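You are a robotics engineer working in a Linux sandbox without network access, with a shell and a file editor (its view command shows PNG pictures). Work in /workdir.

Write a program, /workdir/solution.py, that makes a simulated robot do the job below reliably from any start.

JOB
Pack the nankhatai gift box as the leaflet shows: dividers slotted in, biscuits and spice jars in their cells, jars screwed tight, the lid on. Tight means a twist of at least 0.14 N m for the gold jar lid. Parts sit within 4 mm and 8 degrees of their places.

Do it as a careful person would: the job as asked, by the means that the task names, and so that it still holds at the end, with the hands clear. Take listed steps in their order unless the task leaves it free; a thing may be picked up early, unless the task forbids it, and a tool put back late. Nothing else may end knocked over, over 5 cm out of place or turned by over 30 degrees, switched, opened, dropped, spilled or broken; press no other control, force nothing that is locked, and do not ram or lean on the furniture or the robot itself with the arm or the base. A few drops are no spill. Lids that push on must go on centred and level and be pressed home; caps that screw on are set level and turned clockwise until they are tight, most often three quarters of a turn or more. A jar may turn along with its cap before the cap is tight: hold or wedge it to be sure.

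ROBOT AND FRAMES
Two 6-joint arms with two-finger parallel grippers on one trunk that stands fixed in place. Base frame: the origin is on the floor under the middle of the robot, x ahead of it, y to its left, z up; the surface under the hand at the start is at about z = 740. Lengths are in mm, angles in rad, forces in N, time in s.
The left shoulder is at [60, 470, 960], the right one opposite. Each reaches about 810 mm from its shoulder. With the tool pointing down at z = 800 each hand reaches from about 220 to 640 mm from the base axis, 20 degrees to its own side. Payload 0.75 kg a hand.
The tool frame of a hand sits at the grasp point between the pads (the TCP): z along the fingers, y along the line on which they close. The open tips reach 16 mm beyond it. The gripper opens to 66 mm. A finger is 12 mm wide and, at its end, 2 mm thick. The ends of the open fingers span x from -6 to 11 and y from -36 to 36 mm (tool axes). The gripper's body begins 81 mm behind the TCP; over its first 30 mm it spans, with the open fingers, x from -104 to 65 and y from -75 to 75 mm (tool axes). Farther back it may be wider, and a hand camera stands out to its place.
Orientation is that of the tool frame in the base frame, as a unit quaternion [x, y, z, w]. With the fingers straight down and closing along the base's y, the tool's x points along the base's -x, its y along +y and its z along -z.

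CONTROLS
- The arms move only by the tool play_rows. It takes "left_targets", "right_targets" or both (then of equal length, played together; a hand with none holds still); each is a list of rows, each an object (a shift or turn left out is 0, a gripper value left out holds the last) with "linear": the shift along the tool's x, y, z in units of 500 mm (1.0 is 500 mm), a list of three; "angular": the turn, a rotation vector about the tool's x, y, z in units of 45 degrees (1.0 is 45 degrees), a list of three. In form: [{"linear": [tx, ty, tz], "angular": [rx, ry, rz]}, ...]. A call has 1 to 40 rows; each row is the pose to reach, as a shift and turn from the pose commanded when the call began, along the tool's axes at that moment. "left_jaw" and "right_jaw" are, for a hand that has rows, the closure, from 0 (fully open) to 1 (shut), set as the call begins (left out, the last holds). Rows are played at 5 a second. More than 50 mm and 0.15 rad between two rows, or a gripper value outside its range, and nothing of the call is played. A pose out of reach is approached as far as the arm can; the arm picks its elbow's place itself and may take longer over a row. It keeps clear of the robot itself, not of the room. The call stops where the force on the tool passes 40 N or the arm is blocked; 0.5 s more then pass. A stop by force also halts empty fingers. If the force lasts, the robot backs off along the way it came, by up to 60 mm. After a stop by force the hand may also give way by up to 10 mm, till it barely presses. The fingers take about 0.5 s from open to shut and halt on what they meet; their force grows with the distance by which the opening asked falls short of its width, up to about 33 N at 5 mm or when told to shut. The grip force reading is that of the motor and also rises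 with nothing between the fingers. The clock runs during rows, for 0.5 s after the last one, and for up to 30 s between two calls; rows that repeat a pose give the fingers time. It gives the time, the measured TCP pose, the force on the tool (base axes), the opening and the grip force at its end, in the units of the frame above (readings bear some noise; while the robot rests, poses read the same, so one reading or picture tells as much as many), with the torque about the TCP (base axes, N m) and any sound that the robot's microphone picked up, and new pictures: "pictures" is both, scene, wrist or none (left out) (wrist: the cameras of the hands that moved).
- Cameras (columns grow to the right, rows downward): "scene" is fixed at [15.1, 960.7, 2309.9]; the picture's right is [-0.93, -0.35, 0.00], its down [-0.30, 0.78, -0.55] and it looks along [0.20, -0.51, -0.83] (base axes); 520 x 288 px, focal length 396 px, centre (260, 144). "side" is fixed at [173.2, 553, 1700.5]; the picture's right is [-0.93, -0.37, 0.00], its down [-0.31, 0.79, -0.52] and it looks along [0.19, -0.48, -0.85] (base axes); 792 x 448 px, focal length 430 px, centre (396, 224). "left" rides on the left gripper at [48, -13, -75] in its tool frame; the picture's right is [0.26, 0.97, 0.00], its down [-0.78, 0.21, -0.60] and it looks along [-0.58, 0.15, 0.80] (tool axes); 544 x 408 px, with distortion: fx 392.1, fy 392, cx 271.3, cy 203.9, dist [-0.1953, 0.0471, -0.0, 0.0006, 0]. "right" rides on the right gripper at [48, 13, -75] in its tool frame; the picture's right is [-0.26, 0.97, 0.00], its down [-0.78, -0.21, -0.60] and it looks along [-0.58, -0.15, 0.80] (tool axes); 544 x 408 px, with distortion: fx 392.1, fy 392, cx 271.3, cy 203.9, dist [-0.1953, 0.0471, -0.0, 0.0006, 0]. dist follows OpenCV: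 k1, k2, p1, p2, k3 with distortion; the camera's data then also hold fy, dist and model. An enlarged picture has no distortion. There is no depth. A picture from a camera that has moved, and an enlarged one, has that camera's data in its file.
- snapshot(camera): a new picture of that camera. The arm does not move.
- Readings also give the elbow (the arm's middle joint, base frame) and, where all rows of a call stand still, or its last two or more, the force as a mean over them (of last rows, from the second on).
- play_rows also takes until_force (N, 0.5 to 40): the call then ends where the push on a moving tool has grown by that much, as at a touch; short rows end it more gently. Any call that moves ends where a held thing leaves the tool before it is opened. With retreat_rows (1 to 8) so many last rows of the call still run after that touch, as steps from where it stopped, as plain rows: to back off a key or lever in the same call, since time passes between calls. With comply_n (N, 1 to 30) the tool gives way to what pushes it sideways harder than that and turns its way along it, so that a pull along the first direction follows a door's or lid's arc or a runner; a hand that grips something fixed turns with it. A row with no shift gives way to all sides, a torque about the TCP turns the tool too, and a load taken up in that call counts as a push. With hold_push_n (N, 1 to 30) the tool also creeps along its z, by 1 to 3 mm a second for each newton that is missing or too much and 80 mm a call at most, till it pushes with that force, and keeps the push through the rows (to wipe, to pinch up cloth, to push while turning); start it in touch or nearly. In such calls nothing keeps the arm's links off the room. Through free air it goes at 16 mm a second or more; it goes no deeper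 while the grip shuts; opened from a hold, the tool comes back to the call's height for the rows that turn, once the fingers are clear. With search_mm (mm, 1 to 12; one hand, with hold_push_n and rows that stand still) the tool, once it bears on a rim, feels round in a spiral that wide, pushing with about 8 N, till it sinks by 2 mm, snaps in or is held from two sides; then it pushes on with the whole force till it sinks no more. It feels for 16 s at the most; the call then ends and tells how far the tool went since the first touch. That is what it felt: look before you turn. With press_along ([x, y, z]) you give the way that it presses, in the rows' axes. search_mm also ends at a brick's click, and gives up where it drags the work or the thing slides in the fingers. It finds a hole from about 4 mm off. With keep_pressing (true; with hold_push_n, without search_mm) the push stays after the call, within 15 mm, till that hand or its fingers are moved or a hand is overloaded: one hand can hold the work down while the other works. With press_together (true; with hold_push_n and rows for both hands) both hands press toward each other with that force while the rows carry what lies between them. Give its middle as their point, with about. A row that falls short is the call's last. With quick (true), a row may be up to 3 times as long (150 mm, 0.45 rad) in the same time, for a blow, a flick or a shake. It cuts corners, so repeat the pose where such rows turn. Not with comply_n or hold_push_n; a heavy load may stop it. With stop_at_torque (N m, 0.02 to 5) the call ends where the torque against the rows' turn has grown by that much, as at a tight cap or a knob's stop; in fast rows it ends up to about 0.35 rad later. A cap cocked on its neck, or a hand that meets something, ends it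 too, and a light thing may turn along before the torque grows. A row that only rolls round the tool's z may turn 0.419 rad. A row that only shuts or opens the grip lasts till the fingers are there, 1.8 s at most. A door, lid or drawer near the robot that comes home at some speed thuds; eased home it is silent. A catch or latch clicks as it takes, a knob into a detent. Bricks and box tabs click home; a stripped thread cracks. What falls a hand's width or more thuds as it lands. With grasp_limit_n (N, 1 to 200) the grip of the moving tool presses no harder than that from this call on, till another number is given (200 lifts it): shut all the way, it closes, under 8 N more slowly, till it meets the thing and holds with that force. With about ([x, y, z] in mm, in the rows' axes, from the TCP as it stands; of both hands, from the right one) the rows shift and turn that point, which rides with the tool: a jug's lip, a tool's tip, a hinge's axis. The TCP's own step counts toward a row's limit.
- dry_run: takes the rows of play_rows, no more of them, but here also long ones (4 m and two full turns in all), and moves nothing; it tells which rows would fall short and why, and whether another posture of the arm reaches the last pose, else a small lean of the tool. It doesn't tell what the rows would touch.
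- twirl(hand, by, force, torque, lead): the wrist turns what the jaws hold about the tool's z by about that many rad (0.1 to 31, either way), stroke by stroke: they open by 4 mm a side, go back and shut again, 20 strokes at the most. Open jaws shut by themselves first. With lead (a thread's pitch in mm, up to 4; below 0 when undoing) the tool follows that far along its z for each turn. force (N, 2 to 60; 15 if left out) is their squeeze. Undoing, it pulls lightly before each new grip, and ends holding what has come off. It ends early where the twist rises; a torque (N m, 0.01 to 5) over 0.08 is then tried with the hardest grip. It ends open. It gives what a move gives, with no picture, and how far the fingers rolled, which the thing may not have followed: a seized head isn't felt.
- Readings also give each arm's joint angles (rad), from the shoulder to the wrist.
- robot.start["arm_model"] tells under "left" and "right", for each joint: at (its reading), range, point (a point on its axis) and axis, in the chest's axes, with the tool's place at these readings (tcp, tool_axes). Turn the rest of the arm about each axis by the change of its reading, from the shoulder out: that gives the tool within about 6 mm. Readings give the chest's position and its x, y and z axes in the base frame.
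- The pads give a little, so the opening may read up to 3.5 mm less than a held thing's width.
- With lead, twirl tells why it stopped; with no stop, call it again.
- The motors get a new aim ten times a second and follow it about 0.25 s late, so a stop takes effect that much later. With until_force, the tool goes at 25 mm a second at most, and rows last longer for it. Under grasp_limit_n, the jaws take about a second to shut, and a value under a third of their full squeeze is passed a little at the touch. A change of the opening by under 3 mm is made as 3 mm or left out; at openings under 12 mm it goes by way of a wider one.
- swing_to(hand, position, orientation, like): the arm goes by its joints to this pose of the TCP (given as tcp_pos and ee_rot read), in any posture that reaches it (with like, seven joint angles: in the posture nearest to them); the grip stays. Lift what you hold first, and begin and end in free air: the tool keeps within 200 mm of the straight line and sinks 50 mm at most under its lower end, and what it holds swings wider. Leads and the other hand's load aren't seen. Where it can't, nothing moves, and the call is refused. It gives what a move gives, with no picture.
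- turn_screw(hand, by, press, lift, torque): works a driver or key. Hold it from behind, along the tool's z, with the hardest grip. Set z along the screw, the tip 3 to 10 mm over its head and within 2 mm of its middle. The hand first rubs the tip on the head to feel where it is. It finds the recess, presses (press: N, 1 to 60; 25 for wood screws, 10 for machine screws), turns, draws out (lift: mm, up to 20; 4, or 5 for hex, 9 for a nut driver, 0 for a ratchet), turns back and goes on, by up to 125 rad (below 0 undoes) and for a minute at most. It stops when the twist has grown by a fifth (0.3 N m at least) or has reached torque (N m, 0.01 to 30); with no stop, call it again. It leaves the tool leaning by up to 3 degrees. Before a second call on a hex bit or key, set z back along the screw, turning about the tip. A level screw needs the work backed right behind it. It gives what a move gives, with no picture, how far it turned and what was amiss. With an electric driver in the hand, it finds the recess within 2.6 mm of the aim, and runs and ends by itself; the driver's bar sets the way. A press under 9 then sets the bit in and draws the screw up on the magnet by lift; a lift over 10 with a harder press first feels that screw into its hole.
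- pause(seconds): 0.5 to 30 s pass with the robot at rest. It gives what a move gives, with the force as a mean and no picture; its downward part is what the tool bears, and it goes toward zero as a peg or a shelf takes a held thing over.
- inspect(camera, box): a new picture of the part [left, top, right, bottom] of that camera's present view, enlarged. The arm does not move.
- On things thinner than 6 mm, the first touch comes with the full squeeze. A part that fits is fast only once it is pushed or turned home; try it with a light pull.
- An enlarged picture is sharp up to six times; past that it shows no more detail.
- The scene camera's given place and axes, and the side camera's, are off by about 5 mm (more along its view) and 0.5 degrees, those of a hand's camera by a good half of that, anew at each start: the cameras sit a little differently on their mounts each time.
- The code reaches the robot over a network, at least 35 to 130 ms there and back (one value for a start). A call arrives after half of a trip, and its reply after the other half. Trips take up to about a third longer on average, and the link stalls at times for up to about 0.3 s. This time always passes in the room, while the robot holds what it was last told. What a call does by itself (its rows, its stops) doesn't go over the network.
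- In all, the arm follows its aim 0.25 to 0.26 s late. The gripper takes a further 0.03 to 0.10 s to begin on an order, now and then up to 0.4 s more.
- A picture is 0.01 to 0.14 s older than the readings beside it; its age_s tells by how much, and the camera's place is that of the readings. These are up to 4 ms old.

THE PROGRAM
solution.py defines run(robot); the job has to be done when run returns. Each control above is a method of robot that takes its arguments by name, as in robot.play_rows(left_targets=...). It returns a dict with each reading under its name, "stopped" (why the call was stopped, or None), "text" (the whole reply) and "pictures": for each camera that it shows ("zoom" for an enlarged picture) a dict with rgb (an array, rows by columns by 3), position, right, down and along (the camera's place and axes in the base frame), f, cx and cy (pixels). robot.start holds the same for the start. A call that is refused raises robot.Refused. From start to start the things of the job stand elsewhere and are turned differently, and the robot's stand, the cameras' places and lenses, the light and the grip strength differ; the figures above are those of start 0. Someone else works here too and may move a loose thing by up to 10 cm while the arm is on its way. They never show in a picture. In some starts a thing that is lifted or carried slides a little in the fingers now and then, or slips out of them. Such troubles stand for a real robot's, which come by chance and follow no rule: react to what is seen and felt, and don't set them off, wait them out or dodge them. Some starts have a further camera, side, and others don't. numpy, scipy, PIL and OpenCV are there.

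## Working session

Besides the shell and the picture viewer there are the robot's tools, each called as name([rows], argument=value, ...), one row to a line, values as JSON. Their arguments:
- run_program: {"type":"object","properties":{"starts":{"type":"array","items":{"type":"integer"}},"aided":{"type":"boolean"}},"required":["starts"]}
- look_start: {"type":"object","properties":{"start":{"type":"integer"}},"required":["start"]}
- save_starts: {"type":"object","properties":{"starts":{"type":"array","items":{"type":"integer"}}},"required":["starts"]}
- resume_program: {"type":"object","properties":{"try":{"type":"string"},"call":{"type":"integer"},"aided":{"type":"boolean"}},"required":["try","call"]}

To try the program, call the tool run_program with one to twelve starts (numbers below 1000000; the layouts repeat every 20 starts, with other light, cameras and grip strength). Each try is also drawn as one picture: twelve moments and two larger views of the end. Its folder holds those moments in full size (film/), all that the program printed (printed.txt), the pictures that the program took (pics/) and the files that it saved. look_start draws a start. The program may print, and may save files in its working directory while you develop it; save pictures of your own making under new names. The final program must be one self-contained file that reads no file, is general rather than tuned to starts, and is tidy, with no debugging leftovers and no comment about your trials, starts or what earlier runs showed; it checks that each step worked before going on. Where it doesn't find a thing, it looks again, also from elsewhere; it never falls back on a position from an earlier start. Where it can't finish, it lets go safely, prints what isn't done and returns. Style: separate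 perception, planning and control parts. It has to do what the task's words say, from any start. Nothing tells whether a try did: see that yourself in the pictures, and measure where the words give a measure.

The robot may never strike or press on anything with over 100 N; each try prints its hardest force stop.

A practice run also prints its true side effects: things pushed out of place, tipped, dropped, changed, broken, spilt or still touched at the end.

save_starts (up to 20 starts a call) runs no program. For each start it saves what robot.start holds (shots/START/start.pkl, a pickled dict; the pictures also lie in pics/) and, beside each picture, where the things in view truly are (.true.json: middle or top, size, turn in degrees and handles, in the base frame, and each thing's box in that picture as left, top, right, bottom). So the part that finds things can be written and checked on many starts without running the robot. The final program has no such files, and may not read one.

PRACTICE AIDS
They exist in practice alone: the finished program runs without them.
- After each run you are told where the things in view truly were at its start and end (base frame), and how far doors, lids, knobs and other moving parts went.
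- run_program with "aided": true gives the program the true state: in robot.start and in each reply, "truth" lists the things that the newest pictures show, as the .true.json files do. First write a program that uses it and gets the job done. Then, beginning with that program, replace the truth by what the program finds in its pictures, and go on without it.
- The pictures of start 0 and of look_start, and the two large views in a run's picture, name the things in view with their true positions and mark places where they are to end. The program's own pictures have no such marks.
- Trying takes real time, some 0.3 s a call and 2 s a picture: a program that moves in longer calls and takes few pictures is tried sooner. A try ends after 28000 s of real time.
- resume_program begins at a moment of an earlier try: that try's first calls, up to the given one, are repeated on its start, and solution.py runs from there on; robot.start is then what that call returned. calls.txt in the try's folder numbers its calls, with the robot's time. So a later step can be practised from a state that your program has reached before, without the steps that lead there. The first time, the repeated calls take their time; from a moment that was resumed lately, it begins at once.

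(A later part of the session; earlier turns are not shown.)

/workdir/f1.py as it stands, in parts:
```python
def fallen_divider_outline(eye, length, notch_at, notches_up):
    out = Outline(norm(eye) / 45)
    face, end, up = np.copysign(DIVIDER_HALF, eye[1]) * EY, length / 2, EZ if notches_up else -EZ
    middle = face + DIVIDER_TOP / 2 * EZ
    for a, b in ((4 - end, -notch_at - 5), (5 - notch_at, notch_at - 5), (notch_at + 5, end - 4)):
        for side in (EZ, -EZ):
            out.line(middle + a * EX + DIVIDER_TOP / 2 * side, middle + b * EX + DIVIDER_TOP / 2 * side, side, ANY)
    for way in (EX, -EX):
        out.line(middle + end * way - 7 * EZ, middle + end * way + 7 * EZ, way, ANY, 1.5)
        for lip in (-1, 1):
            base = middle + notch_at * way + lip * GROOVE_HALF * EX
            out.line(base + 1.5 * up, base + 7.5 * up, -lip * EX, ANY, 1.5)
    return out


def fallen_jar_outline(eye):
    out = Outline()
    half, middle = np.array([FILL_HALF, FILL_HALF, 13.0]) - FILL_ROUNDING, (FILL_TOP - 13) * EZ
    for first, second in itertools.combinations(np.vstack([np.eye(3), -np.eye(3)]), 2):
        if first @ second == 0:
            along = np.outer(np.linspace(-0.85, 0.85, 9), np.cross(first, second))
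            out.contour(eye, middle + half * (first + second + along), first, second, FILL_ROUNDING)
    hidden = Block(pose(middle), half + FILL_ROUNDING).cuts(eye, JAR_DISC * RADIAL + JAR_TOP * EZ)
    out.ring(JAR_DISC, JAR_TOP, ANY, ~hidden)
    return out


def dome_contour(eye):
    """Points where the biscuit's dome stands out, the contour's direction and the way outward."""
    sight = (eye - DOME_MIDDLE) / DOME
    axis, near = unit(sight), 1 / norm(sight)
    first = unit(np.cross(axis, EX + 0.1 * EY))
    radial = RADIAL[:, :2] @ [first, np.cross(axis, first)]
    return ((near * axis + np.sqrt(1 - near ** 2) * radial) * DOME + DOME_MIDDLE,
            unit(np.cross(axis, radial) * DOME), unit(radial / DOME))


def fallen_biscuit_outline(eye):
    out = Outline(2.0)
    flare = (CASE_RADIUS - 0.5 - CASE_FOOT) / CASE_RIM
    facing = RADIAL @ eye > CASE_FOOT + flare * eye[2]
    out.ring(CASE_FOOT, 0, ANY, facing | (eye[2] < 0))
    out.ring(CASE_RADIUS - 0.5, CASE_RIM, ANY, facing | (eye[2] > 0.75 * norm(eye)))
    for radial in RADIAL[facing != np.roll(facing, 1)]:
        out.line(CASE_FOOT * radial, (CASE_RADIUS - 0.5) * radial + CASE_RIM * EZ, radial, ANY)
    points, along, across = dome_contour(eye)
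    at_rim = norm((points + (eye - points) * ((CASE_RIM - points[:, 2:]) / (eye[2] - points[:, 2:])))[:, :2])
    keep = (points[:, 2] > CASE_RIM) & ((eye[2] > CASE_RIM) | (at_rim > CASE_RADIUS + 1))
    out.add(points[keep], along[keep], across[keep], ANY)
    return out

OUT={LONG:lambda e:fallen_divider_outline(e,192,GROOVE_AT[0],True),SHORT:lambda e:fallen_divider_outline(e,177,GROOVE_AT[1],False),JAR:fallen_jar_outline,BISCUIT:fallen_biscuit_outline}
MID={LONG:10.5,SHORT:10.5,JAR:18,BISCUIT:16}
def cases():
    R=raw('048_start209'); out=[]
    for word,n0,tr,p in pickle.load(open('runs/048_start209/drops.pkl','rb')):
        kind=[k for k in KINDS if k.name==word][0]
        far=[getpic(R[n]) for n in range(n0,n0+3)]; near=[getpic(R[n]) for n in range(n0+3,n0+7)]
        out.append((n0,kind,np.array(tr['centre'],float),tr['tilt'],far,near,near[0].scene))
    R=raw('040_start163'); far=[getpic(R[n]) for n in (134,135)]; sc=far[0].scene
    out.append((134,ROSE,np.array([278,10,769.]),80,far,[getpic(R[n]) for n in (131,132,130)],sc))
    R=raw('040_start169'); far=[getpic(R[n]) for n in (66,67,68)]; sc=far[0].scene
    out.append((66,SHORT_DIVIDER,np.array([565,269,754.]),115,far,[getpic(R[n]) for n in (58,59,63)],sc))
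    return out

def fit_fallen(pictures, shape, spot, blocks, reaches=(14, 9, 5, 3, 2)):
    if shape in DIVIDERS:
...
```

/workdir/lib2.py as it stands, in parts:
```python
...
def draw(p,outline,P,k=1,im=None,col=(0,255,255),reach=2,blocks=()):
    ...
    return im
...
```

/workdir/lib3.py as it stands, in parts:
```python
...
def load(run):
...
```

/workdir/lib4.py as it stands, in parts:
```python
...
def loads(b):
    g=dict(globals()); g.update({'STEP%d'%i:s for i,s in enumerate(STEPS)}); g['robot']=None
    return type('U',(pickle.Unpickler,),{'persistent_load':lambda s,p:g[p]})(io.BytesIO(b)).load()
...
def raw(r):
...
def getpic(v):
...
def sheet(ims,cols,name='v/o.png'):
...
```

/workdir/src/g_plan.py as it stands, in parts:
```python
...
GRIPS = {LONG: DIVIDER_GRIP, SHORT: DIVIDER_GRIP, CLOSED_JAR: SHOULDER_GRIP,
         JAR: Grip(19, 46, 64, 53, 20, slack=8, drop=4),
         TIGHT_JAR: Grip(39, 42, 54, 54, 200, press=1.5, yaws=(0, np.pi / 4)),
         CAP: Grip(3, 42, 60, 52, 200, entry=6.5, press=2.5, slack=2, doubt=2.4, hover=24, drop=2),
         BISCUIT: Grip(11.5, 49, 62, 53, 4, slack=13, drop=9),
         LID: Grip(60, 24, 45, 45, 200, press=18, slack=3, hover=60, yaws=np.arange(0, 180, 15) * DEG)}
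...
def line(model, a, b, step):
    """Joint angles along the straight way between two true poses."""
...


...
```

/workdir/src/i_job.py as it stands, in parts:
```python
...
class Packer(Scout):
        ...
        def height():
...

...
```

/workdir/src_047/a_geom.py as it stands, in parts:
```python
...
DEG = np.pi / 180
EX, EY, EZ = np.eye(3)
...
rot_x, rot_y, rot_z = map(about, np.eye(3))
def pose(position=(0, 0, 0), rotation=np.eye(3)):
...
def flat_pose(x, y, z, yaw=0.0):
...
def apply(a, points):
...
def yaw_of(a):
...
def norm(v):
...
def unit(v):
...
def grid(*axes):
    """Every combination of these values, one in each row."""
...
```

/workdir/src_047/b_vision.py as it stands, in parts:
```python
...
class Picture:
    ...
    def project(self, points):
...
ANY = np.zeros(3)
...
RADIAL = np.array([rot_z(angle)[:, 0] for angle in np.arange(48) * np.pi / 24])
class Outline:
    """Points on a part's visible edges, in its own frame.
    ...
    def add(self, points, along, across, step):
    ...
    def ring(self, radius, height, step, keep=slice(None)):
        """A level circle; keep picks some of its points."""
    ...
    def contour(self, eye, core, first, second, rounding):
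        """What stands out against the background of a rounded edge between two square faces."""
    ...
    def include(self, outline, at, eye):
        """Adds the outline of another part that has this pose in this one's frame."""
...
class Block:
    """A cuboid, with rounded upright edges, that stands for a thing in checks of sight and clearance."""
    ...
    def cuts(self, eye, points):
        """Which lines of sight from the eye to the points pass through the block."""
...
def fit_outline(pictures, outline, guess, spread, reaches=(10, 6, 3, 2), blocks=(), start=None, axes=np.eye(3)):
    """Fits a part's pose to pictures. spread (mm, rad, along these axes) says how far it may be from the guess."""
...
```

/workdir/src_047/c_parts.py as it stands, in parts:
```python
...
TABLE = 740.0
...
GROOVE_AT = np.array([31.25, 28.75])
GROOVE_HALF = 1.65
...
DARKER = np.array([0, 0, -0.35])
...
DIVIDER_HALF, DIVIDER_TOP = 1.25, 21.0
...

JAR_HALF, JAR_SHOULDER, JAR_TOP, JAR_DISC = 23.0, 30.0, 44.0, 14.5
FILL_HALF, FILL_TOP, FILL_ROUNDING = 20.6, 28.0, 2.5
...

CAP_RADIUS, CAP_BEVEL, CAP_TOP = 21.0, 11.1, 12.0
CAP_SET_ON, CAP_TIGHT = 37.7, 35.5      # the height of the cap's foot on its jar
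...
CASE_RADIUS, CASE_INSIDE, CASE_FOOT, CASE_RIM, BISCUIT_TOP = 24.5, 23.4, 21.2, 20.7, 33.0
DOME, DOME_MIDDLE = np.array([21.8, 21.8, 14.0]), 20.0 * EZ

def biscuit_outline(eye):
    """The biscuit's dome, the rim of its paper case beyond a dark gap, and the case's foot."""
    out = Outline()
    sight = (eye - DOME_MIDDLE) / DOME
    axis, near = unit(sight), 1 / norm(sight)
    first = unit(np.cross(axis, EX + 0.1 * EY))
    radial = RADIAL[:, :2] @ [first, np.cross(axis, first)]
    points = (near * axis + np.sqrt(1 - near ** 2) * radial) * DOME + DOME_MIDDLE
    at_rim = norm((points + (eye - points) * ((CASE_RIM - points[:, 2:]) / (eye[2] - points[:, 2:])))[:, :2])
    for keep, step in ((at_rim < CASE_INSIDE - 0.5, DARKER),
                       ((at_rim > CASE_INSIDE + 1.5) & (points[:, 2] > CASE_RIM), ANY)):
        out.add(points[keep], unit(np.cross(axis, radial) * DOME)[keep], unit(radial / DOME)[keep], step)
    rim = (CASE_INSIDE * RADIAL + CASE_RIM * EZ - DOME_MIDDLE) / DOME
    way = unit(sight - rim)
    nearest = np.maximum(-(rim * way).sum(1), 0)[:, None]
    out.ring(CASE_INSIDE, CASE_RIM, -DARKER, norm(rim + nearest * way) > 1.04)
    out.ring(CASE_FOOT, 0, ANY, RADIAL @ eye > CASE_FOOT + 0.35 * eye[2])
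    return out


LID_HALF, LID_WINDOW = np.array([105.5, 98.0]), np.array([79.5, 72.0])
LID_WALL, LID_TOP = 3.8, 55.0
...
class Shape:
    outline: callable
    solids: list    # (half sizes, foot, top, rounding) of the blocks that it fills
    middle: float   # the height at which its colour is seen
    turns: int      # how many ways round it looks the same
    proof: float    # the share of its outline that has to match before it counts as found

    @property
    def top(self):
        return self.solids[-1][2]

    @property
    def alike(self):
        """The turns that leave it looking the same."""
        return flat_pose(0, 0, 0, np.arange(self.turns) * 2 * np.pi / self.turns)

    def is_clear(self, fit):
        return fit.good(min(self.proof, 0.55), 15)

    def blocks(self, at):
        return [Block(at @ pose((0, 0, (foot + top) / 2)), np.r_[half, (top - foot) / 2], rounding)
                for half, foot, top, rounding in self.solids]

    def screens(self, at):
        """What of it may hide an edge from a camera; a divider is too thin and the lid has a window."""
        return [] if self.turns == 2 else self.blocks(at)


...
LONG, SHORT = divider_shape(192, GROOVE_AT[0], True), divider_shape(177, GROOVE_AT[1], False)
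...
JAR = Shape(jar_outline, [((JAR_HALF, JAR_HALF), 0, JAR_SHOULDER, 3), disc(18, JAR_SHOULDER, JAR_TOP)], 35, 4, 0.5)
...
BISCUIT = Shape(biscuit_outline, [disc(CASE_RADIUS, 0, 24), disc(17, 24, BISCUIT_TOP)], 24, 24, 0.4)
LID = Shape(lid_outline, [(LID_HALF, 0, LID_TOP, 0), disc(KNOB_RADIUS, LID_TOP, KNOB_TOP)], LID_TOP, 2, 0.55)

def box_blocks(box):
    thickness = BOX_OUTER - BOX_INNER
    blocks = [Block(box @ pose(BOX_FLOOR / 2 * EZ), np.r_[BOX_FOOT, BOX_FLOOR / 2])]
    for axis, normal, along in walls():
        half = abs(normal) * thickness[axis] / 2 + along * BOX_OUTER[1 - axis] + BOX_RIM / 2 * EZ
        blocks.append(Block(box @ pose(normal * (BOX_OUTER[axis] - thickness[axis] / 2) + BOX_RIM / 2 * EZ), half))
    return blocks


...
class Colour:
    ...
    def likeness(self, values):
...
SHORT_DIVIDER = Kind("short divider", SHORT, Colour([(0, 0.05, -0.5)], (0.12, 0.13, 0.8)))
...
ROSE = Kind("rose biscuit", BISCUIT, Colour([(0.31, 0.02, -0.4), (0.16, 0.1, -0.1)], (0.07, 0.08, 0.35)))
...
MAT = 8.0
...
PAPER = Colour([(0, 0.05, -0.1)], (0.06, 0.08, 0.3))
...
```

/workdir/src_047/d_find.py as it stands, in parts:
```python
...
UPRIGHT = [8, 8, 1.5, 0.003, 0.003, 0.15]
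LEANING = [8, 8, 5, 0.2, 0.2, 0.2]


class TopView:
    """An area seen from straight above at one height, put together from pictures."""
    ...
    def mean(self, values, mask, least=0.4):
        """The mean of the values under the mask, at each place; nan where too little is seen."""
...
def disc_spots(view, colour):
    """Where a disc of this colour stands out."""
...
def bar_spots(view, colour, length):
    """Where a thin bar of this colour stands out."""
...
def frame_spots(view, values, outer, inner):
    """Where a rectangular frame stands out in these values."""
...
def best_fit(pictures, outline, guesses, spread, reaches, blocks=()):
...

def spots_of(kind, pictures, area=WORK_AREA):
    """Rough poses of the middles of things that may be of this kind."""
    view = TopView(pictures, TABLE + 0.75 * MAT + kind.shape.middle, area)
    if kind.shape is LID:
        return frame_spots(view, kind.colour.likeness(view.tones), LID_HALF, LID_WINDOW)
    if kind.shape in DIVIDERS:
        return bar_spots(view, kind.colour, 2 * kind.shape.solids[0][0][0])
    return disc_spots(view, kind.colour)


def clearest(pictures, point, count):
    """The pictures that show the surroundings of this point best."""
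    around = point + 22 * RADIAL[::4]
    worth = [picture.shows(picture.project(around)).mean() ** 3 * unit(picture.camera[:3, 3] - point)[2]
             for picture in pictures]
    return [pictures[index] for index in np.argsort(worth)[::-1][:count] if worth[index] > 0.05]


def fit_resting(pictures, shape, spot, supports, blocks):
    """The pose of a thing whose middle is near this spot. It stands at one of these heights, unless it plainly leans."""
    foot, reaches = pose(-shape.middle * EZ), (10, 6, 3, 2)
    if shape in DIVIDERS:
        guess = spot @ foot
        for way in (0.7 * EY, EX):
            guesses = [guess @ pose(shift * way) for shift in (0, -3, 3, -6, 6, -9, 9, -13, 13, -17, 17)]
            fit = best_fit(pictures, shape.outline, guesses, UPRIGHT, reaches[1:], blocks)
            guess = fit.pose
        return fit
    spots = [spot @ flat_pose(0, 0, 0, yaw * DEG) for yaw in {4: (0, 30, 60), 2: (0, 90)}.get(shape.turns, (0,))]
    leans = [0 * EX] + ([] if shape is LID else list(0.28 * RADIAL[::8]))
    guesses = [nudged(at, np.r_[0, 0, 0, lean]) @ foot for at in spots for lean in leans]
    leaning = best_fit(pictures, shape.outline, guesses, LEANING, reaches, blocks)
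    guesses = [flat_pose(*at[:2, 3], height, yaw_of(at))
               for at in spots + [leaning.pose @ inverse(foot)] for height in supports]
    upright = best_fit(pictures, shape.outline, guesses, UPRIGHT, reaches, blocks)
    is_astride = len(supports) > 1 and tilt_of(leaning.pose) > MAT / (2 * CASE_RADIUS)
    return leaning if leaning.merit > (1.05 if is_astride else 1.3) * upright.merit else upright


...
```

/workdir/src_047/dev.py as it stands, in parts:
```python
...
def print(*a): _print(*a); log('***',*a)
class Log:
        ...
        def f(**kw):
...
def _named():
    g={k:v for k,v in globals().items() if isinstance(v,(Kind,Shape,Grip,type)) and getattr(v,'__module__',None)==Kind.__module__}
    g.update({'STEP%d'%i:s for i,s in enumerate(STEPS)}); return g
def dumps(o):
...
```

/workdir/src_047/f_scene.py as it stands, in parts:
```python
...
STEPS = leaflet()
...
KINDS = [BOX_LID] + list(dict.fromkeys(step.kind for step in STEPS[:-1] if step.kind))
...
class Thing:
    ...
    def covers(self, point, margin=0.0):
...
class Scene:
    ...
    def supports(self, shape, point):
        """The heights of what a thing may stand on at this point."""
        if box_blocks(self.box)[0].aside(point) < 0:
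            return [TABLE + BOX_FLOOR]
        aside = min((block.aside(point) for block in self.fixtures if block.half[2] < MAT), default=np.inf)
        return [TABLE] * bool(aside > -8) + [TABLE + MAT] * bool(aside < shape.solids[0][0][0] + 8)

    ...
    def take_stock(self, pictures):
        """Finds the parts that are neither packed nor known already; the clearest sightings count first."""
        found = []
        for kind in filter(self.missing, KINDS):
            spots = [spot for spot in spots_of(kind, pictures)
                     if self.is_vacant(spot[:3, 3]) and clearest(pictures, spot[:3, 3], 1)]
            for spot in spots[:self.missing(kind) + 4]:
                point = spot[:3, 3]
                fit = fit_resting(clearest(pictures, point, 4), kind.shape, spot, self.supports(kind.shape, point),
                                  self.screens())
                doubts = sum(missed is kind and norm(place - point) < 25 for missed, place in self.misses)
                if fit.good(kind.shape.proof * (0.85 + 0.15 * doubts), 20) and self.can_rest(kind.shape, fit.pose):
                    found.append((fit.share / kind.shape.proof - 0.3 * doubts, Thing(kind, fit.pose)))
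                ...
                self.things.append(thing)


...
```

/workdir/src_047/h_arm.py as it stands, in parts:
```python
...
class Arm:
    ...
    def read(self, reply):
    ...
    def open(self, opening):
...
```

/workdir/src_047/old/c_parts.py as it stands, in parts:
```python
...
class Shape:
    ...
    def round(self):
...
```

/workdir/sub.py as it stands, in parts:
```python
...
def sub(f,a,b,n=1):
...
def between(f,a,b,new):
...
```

```bash
cd /workdir; cat > e12.py <<'E'
from sub import *
# ---- shapes
sub('c_','''JAR_HALF, JAR_SHOULDER, JAR_TOP, JAR_DISC =''','''def fallen_divider_outline(eye, length, notch_at, notches_up):
    """The border of the face that lies on top."""
    out = Outline(norm(eye) / 45)
    middle = np.copysign(DIVIDER_HALF, eye[1]) * EY + DIVIDER_TOP / 2 * EZ
    end, up = length / 2, EZ if notches_up else -EZ
    for a, b in ((4 - end, -notch_at - 5), (5 - notch_at, notch_at - 5), (notch_at + 5, end - 4)):
        for side in (EZ, -EZ):
            edge = middle + DIVIDER_TOP / 2 * side
            out.line(edge + a * EX, edge + b * EX, side, ANY)
    for way in (EX, -EX):
        out.line(middle + end * way - 7 * EZ, middle + end * way + 7 * EZ, way, ANY, 1.5)
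        for lip in (-1, 1):
            base = middle + notch_at * way + lip * GROOVE_HALF * EX
            out.line(base + 1.5 * up, base + 7.5 * up, -lip * EX, ANY, 1.5)
    return out


JAR_HALF, JAR_SHOULDER, JAR_TOP, JAR_DISC =''')
sub('c_','''CAP_RADIUS, CAP_BEVEL, CAP_TOP =''','''def fallen_jar_outline(eye):
    """The contour of the filling, and the disc in the neck where it is seen."""
    out = Outline()
    filling = Block(pose((FILL_TOP + 1) / 2 * EZ), np.array([FILL_HALF, FILL_HALF, (FILL_TOP - 1) / 2]))
    for first, second in itertools.combinations(np.vstack([np.eye(3), -np.eye(3)]), 2):
        along = np.cross(first, second)
        if along.any() and abs(unit(eye) @ along) < 0.8:
            core = (filling.half - FILL_ROUNDING) * (first + second + np.outer(np.linspace(-0.85, 0.85, 9), along))
            out.contour(eye, apply(filling.pose, core), first, second, FILL_ROUNDING)
    if abs(eye[2] - JAR_TOP) > 0.15 * norm(eye):
        hidden = filling.cuts(eye, JAR_DISC * RADIAL + JAR_TOP * EZ)
        out.ring(JAR_DISC, JAR_TOP, ANY, np.flatnonzero(~hidden)[::2])
    return out


CAP_RADIUS, CAP_BEVEL, CAP_TOP =''')
between('c_','def biscuit_outline(eye):','LID_HALF, LID_WINDOW =','''def dome_contour(eye):
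    """The dome's contour (points, along, across), and how far out the lines of sight to it pass the rim's height."""
    sight = (eye - DOME_MIDDLE) / DOME
    axis, near = unit(sight), 1 / norm(sight)
    first = unit(np.cross(axis, EX + 0.1 * EY))
    radial = RADIAL[:, :2] @ [first, np.cross(axis, first)]
    points = (near * axis + np.sqrt(1 - near ** 2) * radial) * DOME + DOME_MIDDLE
    at_rim = norm((points + (eye - points) * ((CASE_RIM - points[:, 2:]) / (eye[2] - points[:, 2:])))[:, :2])
    return np.array([points, unit(np.cross(axis, radial) * DOME), unit(radial / DOME)]), at_rim


def biscuit_outline(eye):
    """The biscuit's dome, the rim of its paper case beyond a dark gap, and the case's foot."""
    out = Outline()
    dome, at_rim = dome_contour(eye)
    out.add(*dome[:, at_rim < CASE_INSIDE - 0.5], DARKER)
    out.add(*dome[:, (at_rim > CASE_INSIDE + 1.5) & (dome[0, :, 2] > CASE_RIM)], ANY)
    rim = (CASE_INSIDE * RADIAL + CASE_RIM * EZ - DOME_MIDDLE) / DOME
    way = unit((eye - DOME_MIDDLE) / DOME - rim)
    nearest = np.maximum(-(rim * way).sum(1), 0)[:, None]
    out.ring(CASE_INSIDE, CASE_RIM, -DARKER, norm(rim + nearest * way) > 1.04)
    out.ring(CASE_FOOT, 0, ANY, RADIAL @ eye > CASE_FOOT + 0.35 * eye[2])
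    return out


def fallen_biscuit_outline(eye):
    """The contour of the paper case, and of the dome where it sticks out."""
    out, rim = Outline(2.0), CASE_RADIUS - 0.5
    facing = RADIAL @ eye > CASE_FOOT + (rim - CASE_FOOT) * eye[2] / CASE_RIM
    out.ring(CASE_FOOT, 0, ANY, facing | (eye[2] < 0))
    out.ring(rim, CASE_RIM, ANY, facing | (eye[2] > 0.75 * norm(eye)))
    for radial in RADIAL[facing != np.roll(facing, 1)]:
        out.line(CASE_FOOT * radial, rim * radial + CASE_RIM * EZ, radial, ANY)
    dome, at_rim = dome_contour(eye)
    out.add(*dome[:, (dome[0, :, 2] > CASE_RIM) & ((eye[2] > CASE_RIM) | (at_rim > CASE_RADIUS + 1))], ANY)
    return out


''')
sub('c_','''    proof: float    # the share of its outline that has to match before it counts as found

    @property
    def top(self):
        return self.solids[-1][2]
''','''    proof: float    # the share of its outline that has to match before it counts as found
    standing: np.ndarray = None     # of a part that has fallen over: the standing part's frame in this one

    @property
    def is_fallen(self):
        return self.standing is not None

    @property
    def top(self):
        return self.solids[-1][2]

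    @property
    def length(self):
        return 2 * self.solids[0][0][0]
''')
sub('c_','''def box_blocks(box):''','''def fallen_shape(outline, standing, half, top, proof):
    """A part that has fallen over counts as another shape, with its origin under its middle."""
    def seen_lying(eye):
        out = Outline()
        out.include(outline, standing, eye)
        return out
    return Shape(seen_lying, [(half, 0, top, 0)], top / 2, 1, proof, standing)


def flat_divider(length, notch_at, notches_up):
    return fallen_shape(lambda eye: fallen_divider_outline(eye, length, notch_at, notches_up),
                        pose((0, -DIVIDER_TOP / 2, DIVIDER_HALF), rot_x(-np.pi / 2)),
                        (length / 2, DIVIDER_TOP / 2), 2 * DIVIDER_HALF, 0.75)


def tipped(outline, waist, tilt, proof):
    """A jar or a biscuit, tipped by so many degrees about the point at this height on its axis."""
    standing = pose(JAR_HALF * EZ, rot_y(tilt * DEG)) @ pose(-waist * EZ)
    return fallen_shape(outline, standing, (JAR_HALF, JAR_HALF), 2 * JAR_HALF, proof)


FALLEN = {LONG: [flat_divider(LONG.length, GROOVE_AT[0], True)],
          SHORT: [flat_divider(SHORT.length, GROOVE_AT[1], False)],
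          JAR: [tipped(fallen_jar_outline, 17, tilt, 0.62) for tilt in (90, 170)],
          BISCUIT: [tipped(fallen_biscuit_outline, 13, tilt, 0.75) for tilt in (81, 130, 170)]}


def box_blocks(box):''')
# ---- finding
between('d_','def spots_of(','def clearest(','''def spots_of(shape, colour, pictures):
    """Rough poses of the middles of things that may have this shape and colour."""
    view = TopView(pictures, TABLE + 0.75 * MAT + shape.middle)
    if shape is LID:
        return frame_spots(view, colour.likeness(view.tones), LID_HALF, LID_WINDOW)
    return bar_spots(view, colour, shape.length) if shape.length > 100 else disc_spots(view, colour)


''')
sub('d_','''    """The pose of a thing whose middle is near this spot. It stands at one of these heights, unless it plainly leans."""
    foot, reaches = pose(-shape.middle * EZ), (10, 6, 3, 2)
''','''    """The pose of a thing whose middle is near this spot. It stands at one of these heights unless it plainly leans."""
    foot, reaches = pose(-shape.middle * EZ), (10, 6, 3, 2)
    if shape.is_fallen:
        along, yaw = (grid(range(-16, 17, 8), (0, 180)) if shape.length > 100 else grid([0], range(0, 360, 30))).T
        guesses = spot @ flat_pose(along, 0, 0, yaw * DEG) @ foot
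        return best_fit(pictures, shape.outline, guesses, ANY_WAY, (14, 9, 5, 3, 2), blocks)
''')
sub('d_','''LEANING = [8, 8, 5, 0.2, 0.2, 0.2]
''','''LEANING = [8, 8, 5, 0.2, 0.2, 0.2]
ANY_WAY = [12, 12, 10, 0.3, 0.3, 0.3]
''')
sub('f_','shape.solids[0][0][0] + 8','shape.length / 2 + 8')
sub('f_','spots_of(kind, pictures)','spots_of(kind.shape, kind.colour, pictures)')
E
python3 e12.py
python3 - <<'E'
s=open('/workdir/src/dev.py').read()
s=s.replace("g.update({'STEP%d'%i:s for i,s in enumerate(STEPS)}); return g","g.update({'STEP%d'%i:s for i,s in enumerate(STEPS)}); g.update({'FALLEN%d'%i:s for i,s in enumerate(sum(FALLEN.values(),[]))}); g.update({'FGRIP%d'%i:GRIPS[s] for i,s in enumerate(sum(FALLEN.values(),[]))}); return g")
open('/workdir/src/dev.py','w').write(s)
s=open('/workdir/lib4.py').read()
s=s.replace("g['robot']=None","g['robot']=None; g.update({'FALLEN%d'%i:s for i,s in enumerate(sum(FALLEN.values(),[]))}); g.update({'FGRIP%d'%i:GRIPS.get(s) for i,s in enumerate(sum(FALLEN.values(),[]))})")
open('/workdir/lib4.py','w').write(s)
E
cat > f2.py <<'E'
def cases():
    R=raw('048_start209'); out=[]
    for word,n0,tr,p in pickle.load(open('runs/048_start209/drops.pkl','rb')):
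        kind=[k for k in KINDS if k.name==word][0]
        far=[getpic(R[n]) for n in range(n0,n0+3)]; near=[getpic(R[n]) for n in range(n0+3,n0+7)]
        out.append((n0,kind,np.array(tr['centre'],float),tr['tilt'],far,near,near[0].scene))
    R=raw('040_start163'); far=[getpic(R[n]) for n in (134,135)]; sc=far[0].scene
    out.append((134,ROSE,np.array([278,10,769.]),80,far,[getpic(R[n]) for n in (131,132,130)],sc))
    R=raw('040_start169'); far=[getpic(R[n]) for n in (66,67,68)]; sc=far[0].scene
    out.append((66,SHORT_DIVIDER,np.array([565,269,754.]),115,far,[getpic(R[n]) for n in (58,59,63)],sc))
    return out
def stand(shape,P): return P@shape.standing if shape.is_fallen else P
def desc(shape,f,c):
    P=stand(shape,f.pose); return '%d/%d=%.2f o%.0f t%.0f z%.0f'%(f.matched,f.seen,f.share,norm(apply(f.pose,shape.middle*EZ)-c),np.arccos(np.clip(P[2,2],-1,1))/DEG,f.pose[2,3])
E
cat > t86.py <<'E'
from t53 import *
exec(open('f2.py').read())
for n0,kind,c,tilt,far,near,sc in cases():
    print(n0,kind.name,tilt); blocks=[b for t in sc.things if not t.covers(c,5) for b in t.shape.screens(t.pose)]+box_blocks(sc.box)[1:]
    shapes=[kind.shape]+FALLEN[kind.shape]
    cols=[kind.colour]+[PAPER]*(kind.shape is BISCUIT)
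    sp=[s for col in cols for s in spots_of(shapes[1],col,far)]; s=min(sp,key=lambda s:norm(s[:3,3]-c)); print('   spot off',(s[:3,3]-c))
    fs=[fit_resting(far,sh,s,sc.supports(sh,c),blocks) for sh in shapes]; print('   far ',[desc(sh,f,c) for sh,f in zip(shapes,fs)])
    k=int(np.argmax([f.merit for f in fs])); s=flat_pose(*apply(fs[k].pose,shapes[k].middle*EZ),yaw_of(fs[k].pose))
    P=[near[0]]+near[-2:]
    fs=[fit_resting(P,sh,s,sc.supports(sh,c),blocks) for sh in shapes]; print('   near',[desc(sh,f,c) for sh,f in zip(shapes,fs)],flush=True)
E
time python3 t86.py
```

```text
75 pistachio jar 160
   spot off [-7.  4. -5.]
   far  ['61/245=0.25 o20 t0 z755', '97/160=0.61 o11 t123 z755', '141/159=0.89 o13 t161 z753']
   near ['54/244=0.22 o20 t0 z753', '96/181=0.53 o12 t118 z757', '136/158=0.86 o13 t161 z754']
84 clove jar 90
   spot off [6. 0. 6.]
   far  ['109/234=0.47 o14 t0 z739', '112/188=0.60 o4 t98 z740', '84/153=0.55 o5 t170 z742']
   near ['71/246=0.29 o6 t14 z731', '130/168=0.77 o4 t89 z739', '83/151=0.55 o5 t174 z742']
93 saffron jar 90
   spot off [-9. 10.  6.]
   far  ['78/250=0.31 o19 t0 z740', '115/174=0.66 o16 t81 z740', '80/141=0.57 o15 t173 z744']
   near ['69/249=0.28 o15 t11 z730', '112/169=0.66 o16 t89 z739', '61/148=0.41 o15 t174 z742']
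102 short divider 90
   spot off [-15.    3.    1.2]
   far  ['79/276=0.29 o9 t0 z732', '246/246=1.00 o15 t93 z745']
   near ['71/288=0.25 o8 t0 z731', '252/258=0.98 o15 t94 z745']
111 short divider 98
   spot off [-9.   4.  -5.8]
   far  ['81/229=0.35 o23 t0 z729', '220/239=0.92 o11 t90 z750']
   near ['105/233=0.45 o22 t0 z732', '187/215=0.87 o10 t92 z750']
120 rose biscuit 80
   spot off [-2.  6.  6.]
   far  ['82/284=0.29 o13 t20 z732', '223/264=0.84 o11 t77 z746', '176/304=0.58 o11 t115 z740', '156/285=0.55 o12 t156 z743']
   near ['53/248=0.21 o10 t18 z737', '179/285=0.63 o11 t76 z747', '131/301=0.44 o11 t116 z740', '107/278=0.38 o11 t165 z741']
129 cardamom biscuit 80
   spot off [-19.   7.   0.]
   far  ['86/220=0.39 o19 t21 z757', '244/286=0.85 o13 t79 z752', '144/288=0.50 o18 t131 z751', '128/284=0.45 o15 t171 z748']
   near ['61/249=0.24 o12 t34 z748', '162/278=0.58 o11 t75 z765', '108/276=0.39 o15 t129 z752', '120/282=0.43 o12 t161 z747']
138 cardamom biscuit 80
   spot off [-9.  6. -2.]
   far  ['112/279=0.40 o5 t23 z746', '238/288=0.83 o3 t76 z749', '212/294=0.72 o3 t115 z749', '140/268=0.52 o17 t153 z735']
   near ['64/257=0.25 o5 t24 z748', '167/280=0.60 o4 t76 z754', '150/292=0.51 o4 t116 z748', '114/276=0.41 o4 t167 z748']
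147 rose biscuit 80
   spot off [-7.  9.  6.]
   far  ['82/229=0.36 o13 t21 z745', '277/309=0.90 o9 t76 z740', '208/283=0.73 o11 t117 z737', '188/288=0.65 o9 t151 z746']
   near ['77/257=0.30 o11 t50 z749', '223/304=0.73 o9 t77 z741', '153/276=0.55 o10 t114 z742', '134/276=0.49 o8 t160 z742']
156 cocoa biscuit 180
   spot off [-8. 16.  7.]
   far  ['119/226=0.53 o19 t12 z757', '154/268=0.57 o10 t63 z749', '248/279=0.89 o8 t177 z750', '250/276=0.91 o8 t179 z744']
   near ['75/228=0.33 o16 t0 z752', '106/290=0.37 o8 t100 z746', '118/263=0.45 o7 t129 z754', '223/266=0.84 o8 t180 z743']
165 cocoa biscuit 160
   spot off [-7.  2. 11.]
   far  ['72/270=0.27 o19 t31 z753', '178/304=0.59 o9 t57 z747', '234/284=0.82 o7 t159 z748', '234/282=0.83 o7 t160 z743']
   near ['53/236=0.22 o18 t0 z752', '105/306=0.34 o5 t53 z741', '189/283=0.67 o6 t159 z751', '200/284=0.70 o6 t159 z742']
174 long divider 67
   spot off [-9.   6.  -5.8]
   far  ['95/257=0.37 o14 t0 z736', '229/229=1.00 o13 t74 z751']
   near ['77/234=0.33 o15 t0 z735', '186/205=0.91 o13 t74 z751']
183 long divider 76
   spot off [ 19.  -10.  -34.8]
   far  ['51/303=0.17 o36 t0 z735', '159/264=0.60 o58 t73 z755']
   near ['43/255=0.17 o46 t0 z746', '163/225=0.72 o58 t75 z755']
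134 rose biscuit 80
   spot off [8. 2. 0.]
   far  ['37/153=0.24 o9 t0 z747', '104/208=0.50 o6 t84 z750', '111/175=0.63 o5 t118 z748', '96/180=0.53 o6 t162 z747']
   near ['62/276=0.22 o9 t5 z751', '135/258=0.52 o10 t76 z751', '116/300=0.39 o3 t126 z751', '101/277=0.36 o9 t155 z751']
66 short divider 115
   spot off [-13.    5.   -6.8]
   far  ['115/306=0.38 o11 t0 z732', '244/246=0.99 o14 t74 z752']
   near ['110/292=0.38 o14 t0 z743', '229/235=0.97 o15 t73 z754']
real	1m20.124s
user	1m18.635s
sys	0m1.219s
```

```bash
cd /workdir; cat > t87.py <<'E'
from t53 import *
exec(open('f2.py').read()); ims=[]; keep=[]
def crop(p,shape,P,r,k=3):
    im=draw(p,shape.outline,P,k,None,(0,255,0)); c=(p.project(apply(P,shape.middle*EZ))*k).astype(int); im=cv2.copyMakeBorder(im,900,900,900,900,0); r*=k
    return cv2.resize(im[c[1]+900-r:c[1]+900+r,c[0]+900-r:c[0]+900+r],(400,400))
for n0,kind,c,tilt,far,near,sc in cases():
    if n0 not in (120,129,134,183): continue
    blocks=[b for t in sc.things if not t.covers(c,5) for b in t.shape.screens(t.pose)]+box_blocks(sc.box)[1:]
    sh=FALLEN[kind.shape][0]; cols=[kind.colour]+[PAPER]*(kind.shape is BISCUIT)
    sp=[s for col in cols for s in spots_of(sh,col,far)]; s=min(sp,key=lambda s:norm(s[:3,3]-c))
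    f=fit_resting(far,sh,s,[],blocks); s=flat_pose(*apply(f.pose,sh.middle*EZ),yaw_of(f.pose)); P=[near[0]]+near[-2:]
    f=fit_resting(P,sh,s,[],blocks)
    ims+=[crop(p,sh,f.pose,190 if n0==183 else 75) for p in P]
sheet(ims,3)
E
python3 t87.py
```

```text
(no output)
```

View /workdir/v/o.png

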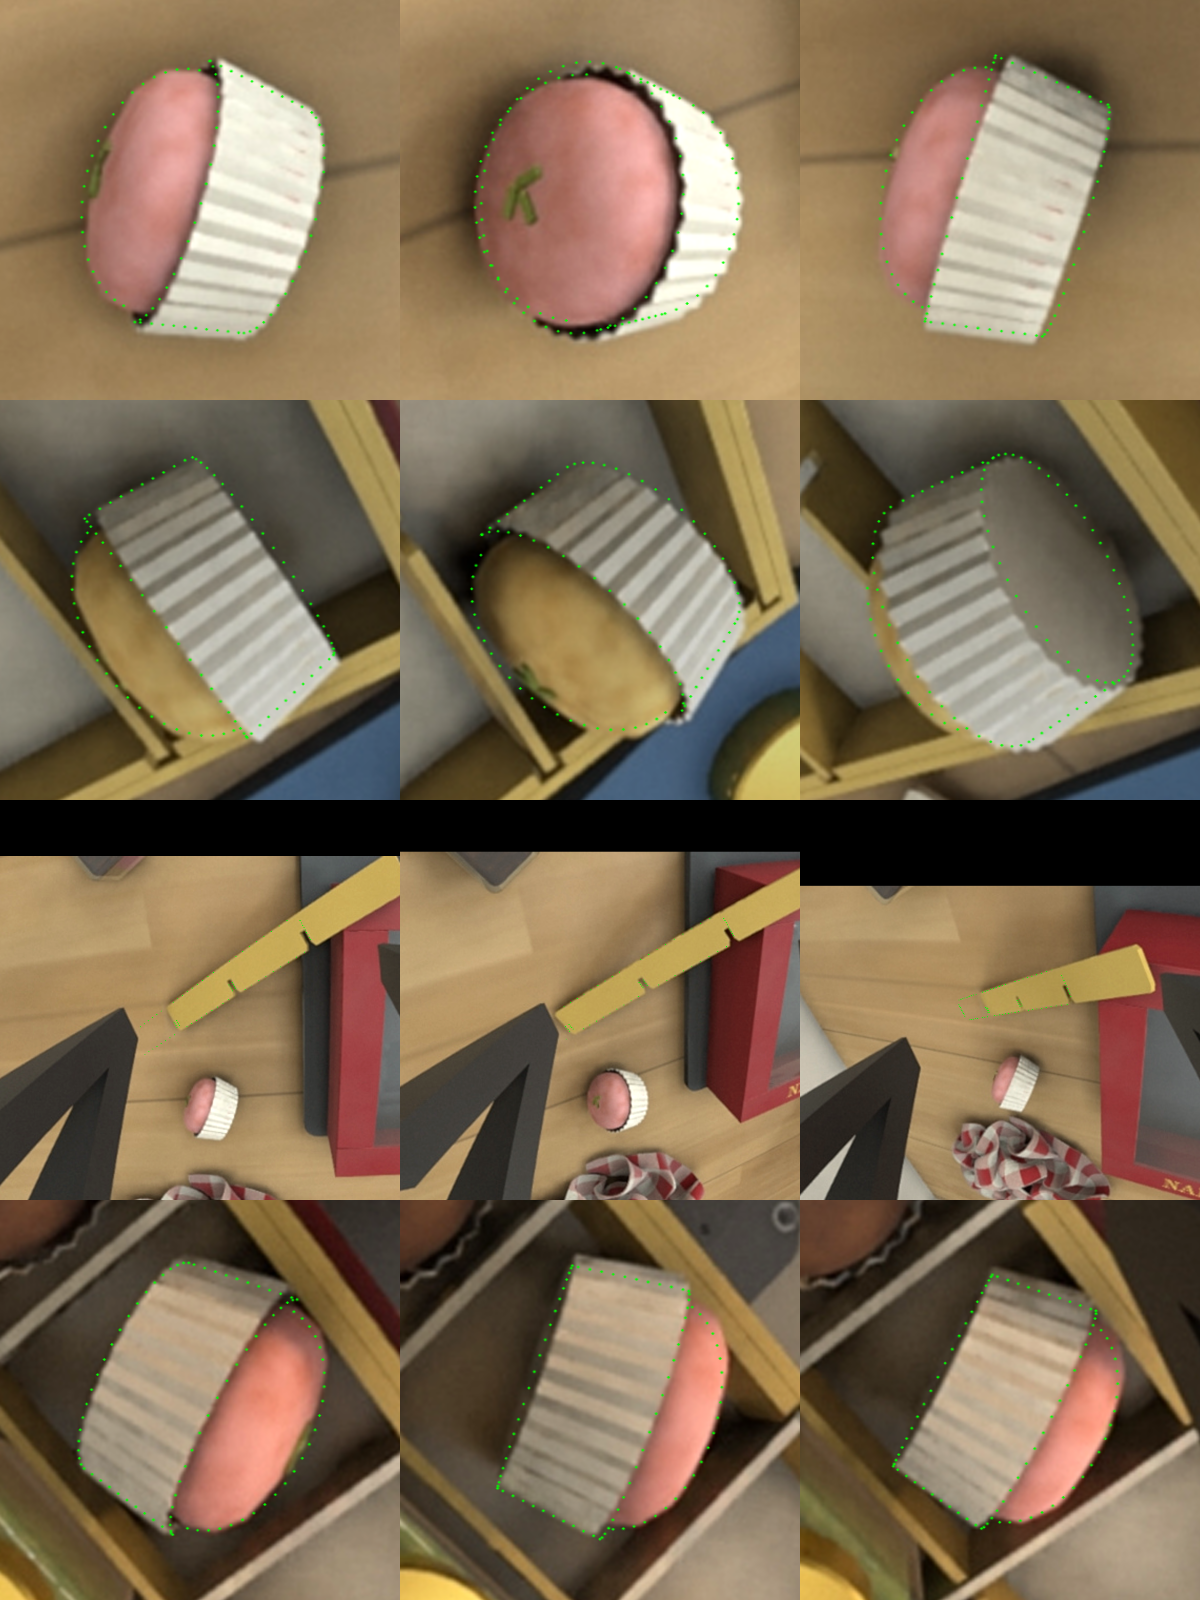

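```bash
cd /workdir; cat > t88.py <<'E'
from t53 import *
exec(open('f2.py').read()); data=[]
for n0,kind,c,tilt,far,near,sc in cases():
    if kind.shape is not BISCUIT: continue
    blocks=[b for t in sc.things if not t.covers(c,5) for b in t.shape.screens(t.pose)]+box_blocks(sc.box)[1:]
    sh=FALLEN[kind.shape][0 if tilt<100 else 2]; cols=[kind.colour]+[PAPER]*(kind.shape is BISCUIT)
    sp=[s for col in cols for s in spots_of(sh,col,far)]; s=min(sp,key=lambda s:norm(s[:3,3]-c))
    f=fit_resting(far,sh,s,[],blocks); s=flat_pose(*apply(f.pose,sh.middle*EZ),yaw_of(f.pose)); P=[near[0]]+near[-2:]
    f=fit_resting(P,sh,s,[],blocks); data.append((f.pose@sh.standing,P,blocks))
def mk(foot,rim,h,z0,dr,dz,dm):
    def f(eye):
        global DOME,DOME_MIDDLE,CASE_RIM
        DOME,DOME_MIDDLE,CASE_RIM=np.array([dr,dr,dz]),dm*EZ,h
        out=Outline(2.0)
        facing = RADIAL @ eye > foot + (rim - foot) * eye[2] / h
        out.ring(foot, z0, ANY, facing | (eye[2] < 0))
        out.ring(rim, h, ANY, facing | (eye[2] > 0.75 * norm(eye)))
        for radial in RADIAL[facing != np.roll(facing, 1)]:
            out.line(foot * radial+z0*EZ, rim * radial + h * EZ, radial, ANY)
        dome, at_rim = dome_contour(eye)
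        out.add(*dome[:, (dome[0, :, 2] > h) & ((eye[2] > h) | (at_rim > CASE_RADIUS + 1))], ANY)
        return out
    return f
def score(prm):
    fs=[fit_outline(P,mk(*prm),S,[4,4,4,.15,.15,.15],(5,3,2),b) for S,P,b in data]
    return np.mean([f.share for f in fs]),[round(f.share,2) for f in fs],[round(np.arccos(f.pose[2,2])/DEG) for f in fs]
x=np.array([21.2,24,20.7,0,21.8,14,20]); best=score(x); print(best)
for it in range(3):
    for i in (0,1,2,4,5,6):
        for d in (.5,-.5):
            while 1:
                y=x.copy(); y[i]+=d; s=score(y)
                if s[0]>best[0]+.002: x,best=y,s
                else: break
    print(x,best,flush=True)
E
python3 t88.py
```

```text
(np.float64(0.6341832254701252), [0.57, 0.55, 0.6, 0.71, 0.7, 0.71, 0.61], [76, 78, 76, 77, 180, 159, 76])
[21.7 24.5 19.2  0.  21.8 14.  20. ] (np.float64(0.7829206663729388), [0.87, 0.82, 0.76, 0.76, 0.76, 0.75, 0.76], [79, 79, 79, 80, 178, 161, 78])
[21.7 24.5 19.2  0.  21.8 14.  20. ] (np.float64(0.7829206663729388), [0.87, 0.82, 0.76, 0.76, 0.76, 0.75, 0.76], [79, 79, 79, 80, 178, 161, 78])
[21.7 24.5 19.2  0.  21.8 14.  20. ] (np.float64(0.7829206663729388), [0.87, 0.82, 0.76, 0.76, 0.76, 0.75, 0.76], [79, 79, 79, 80, 178, 161, 78])
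```

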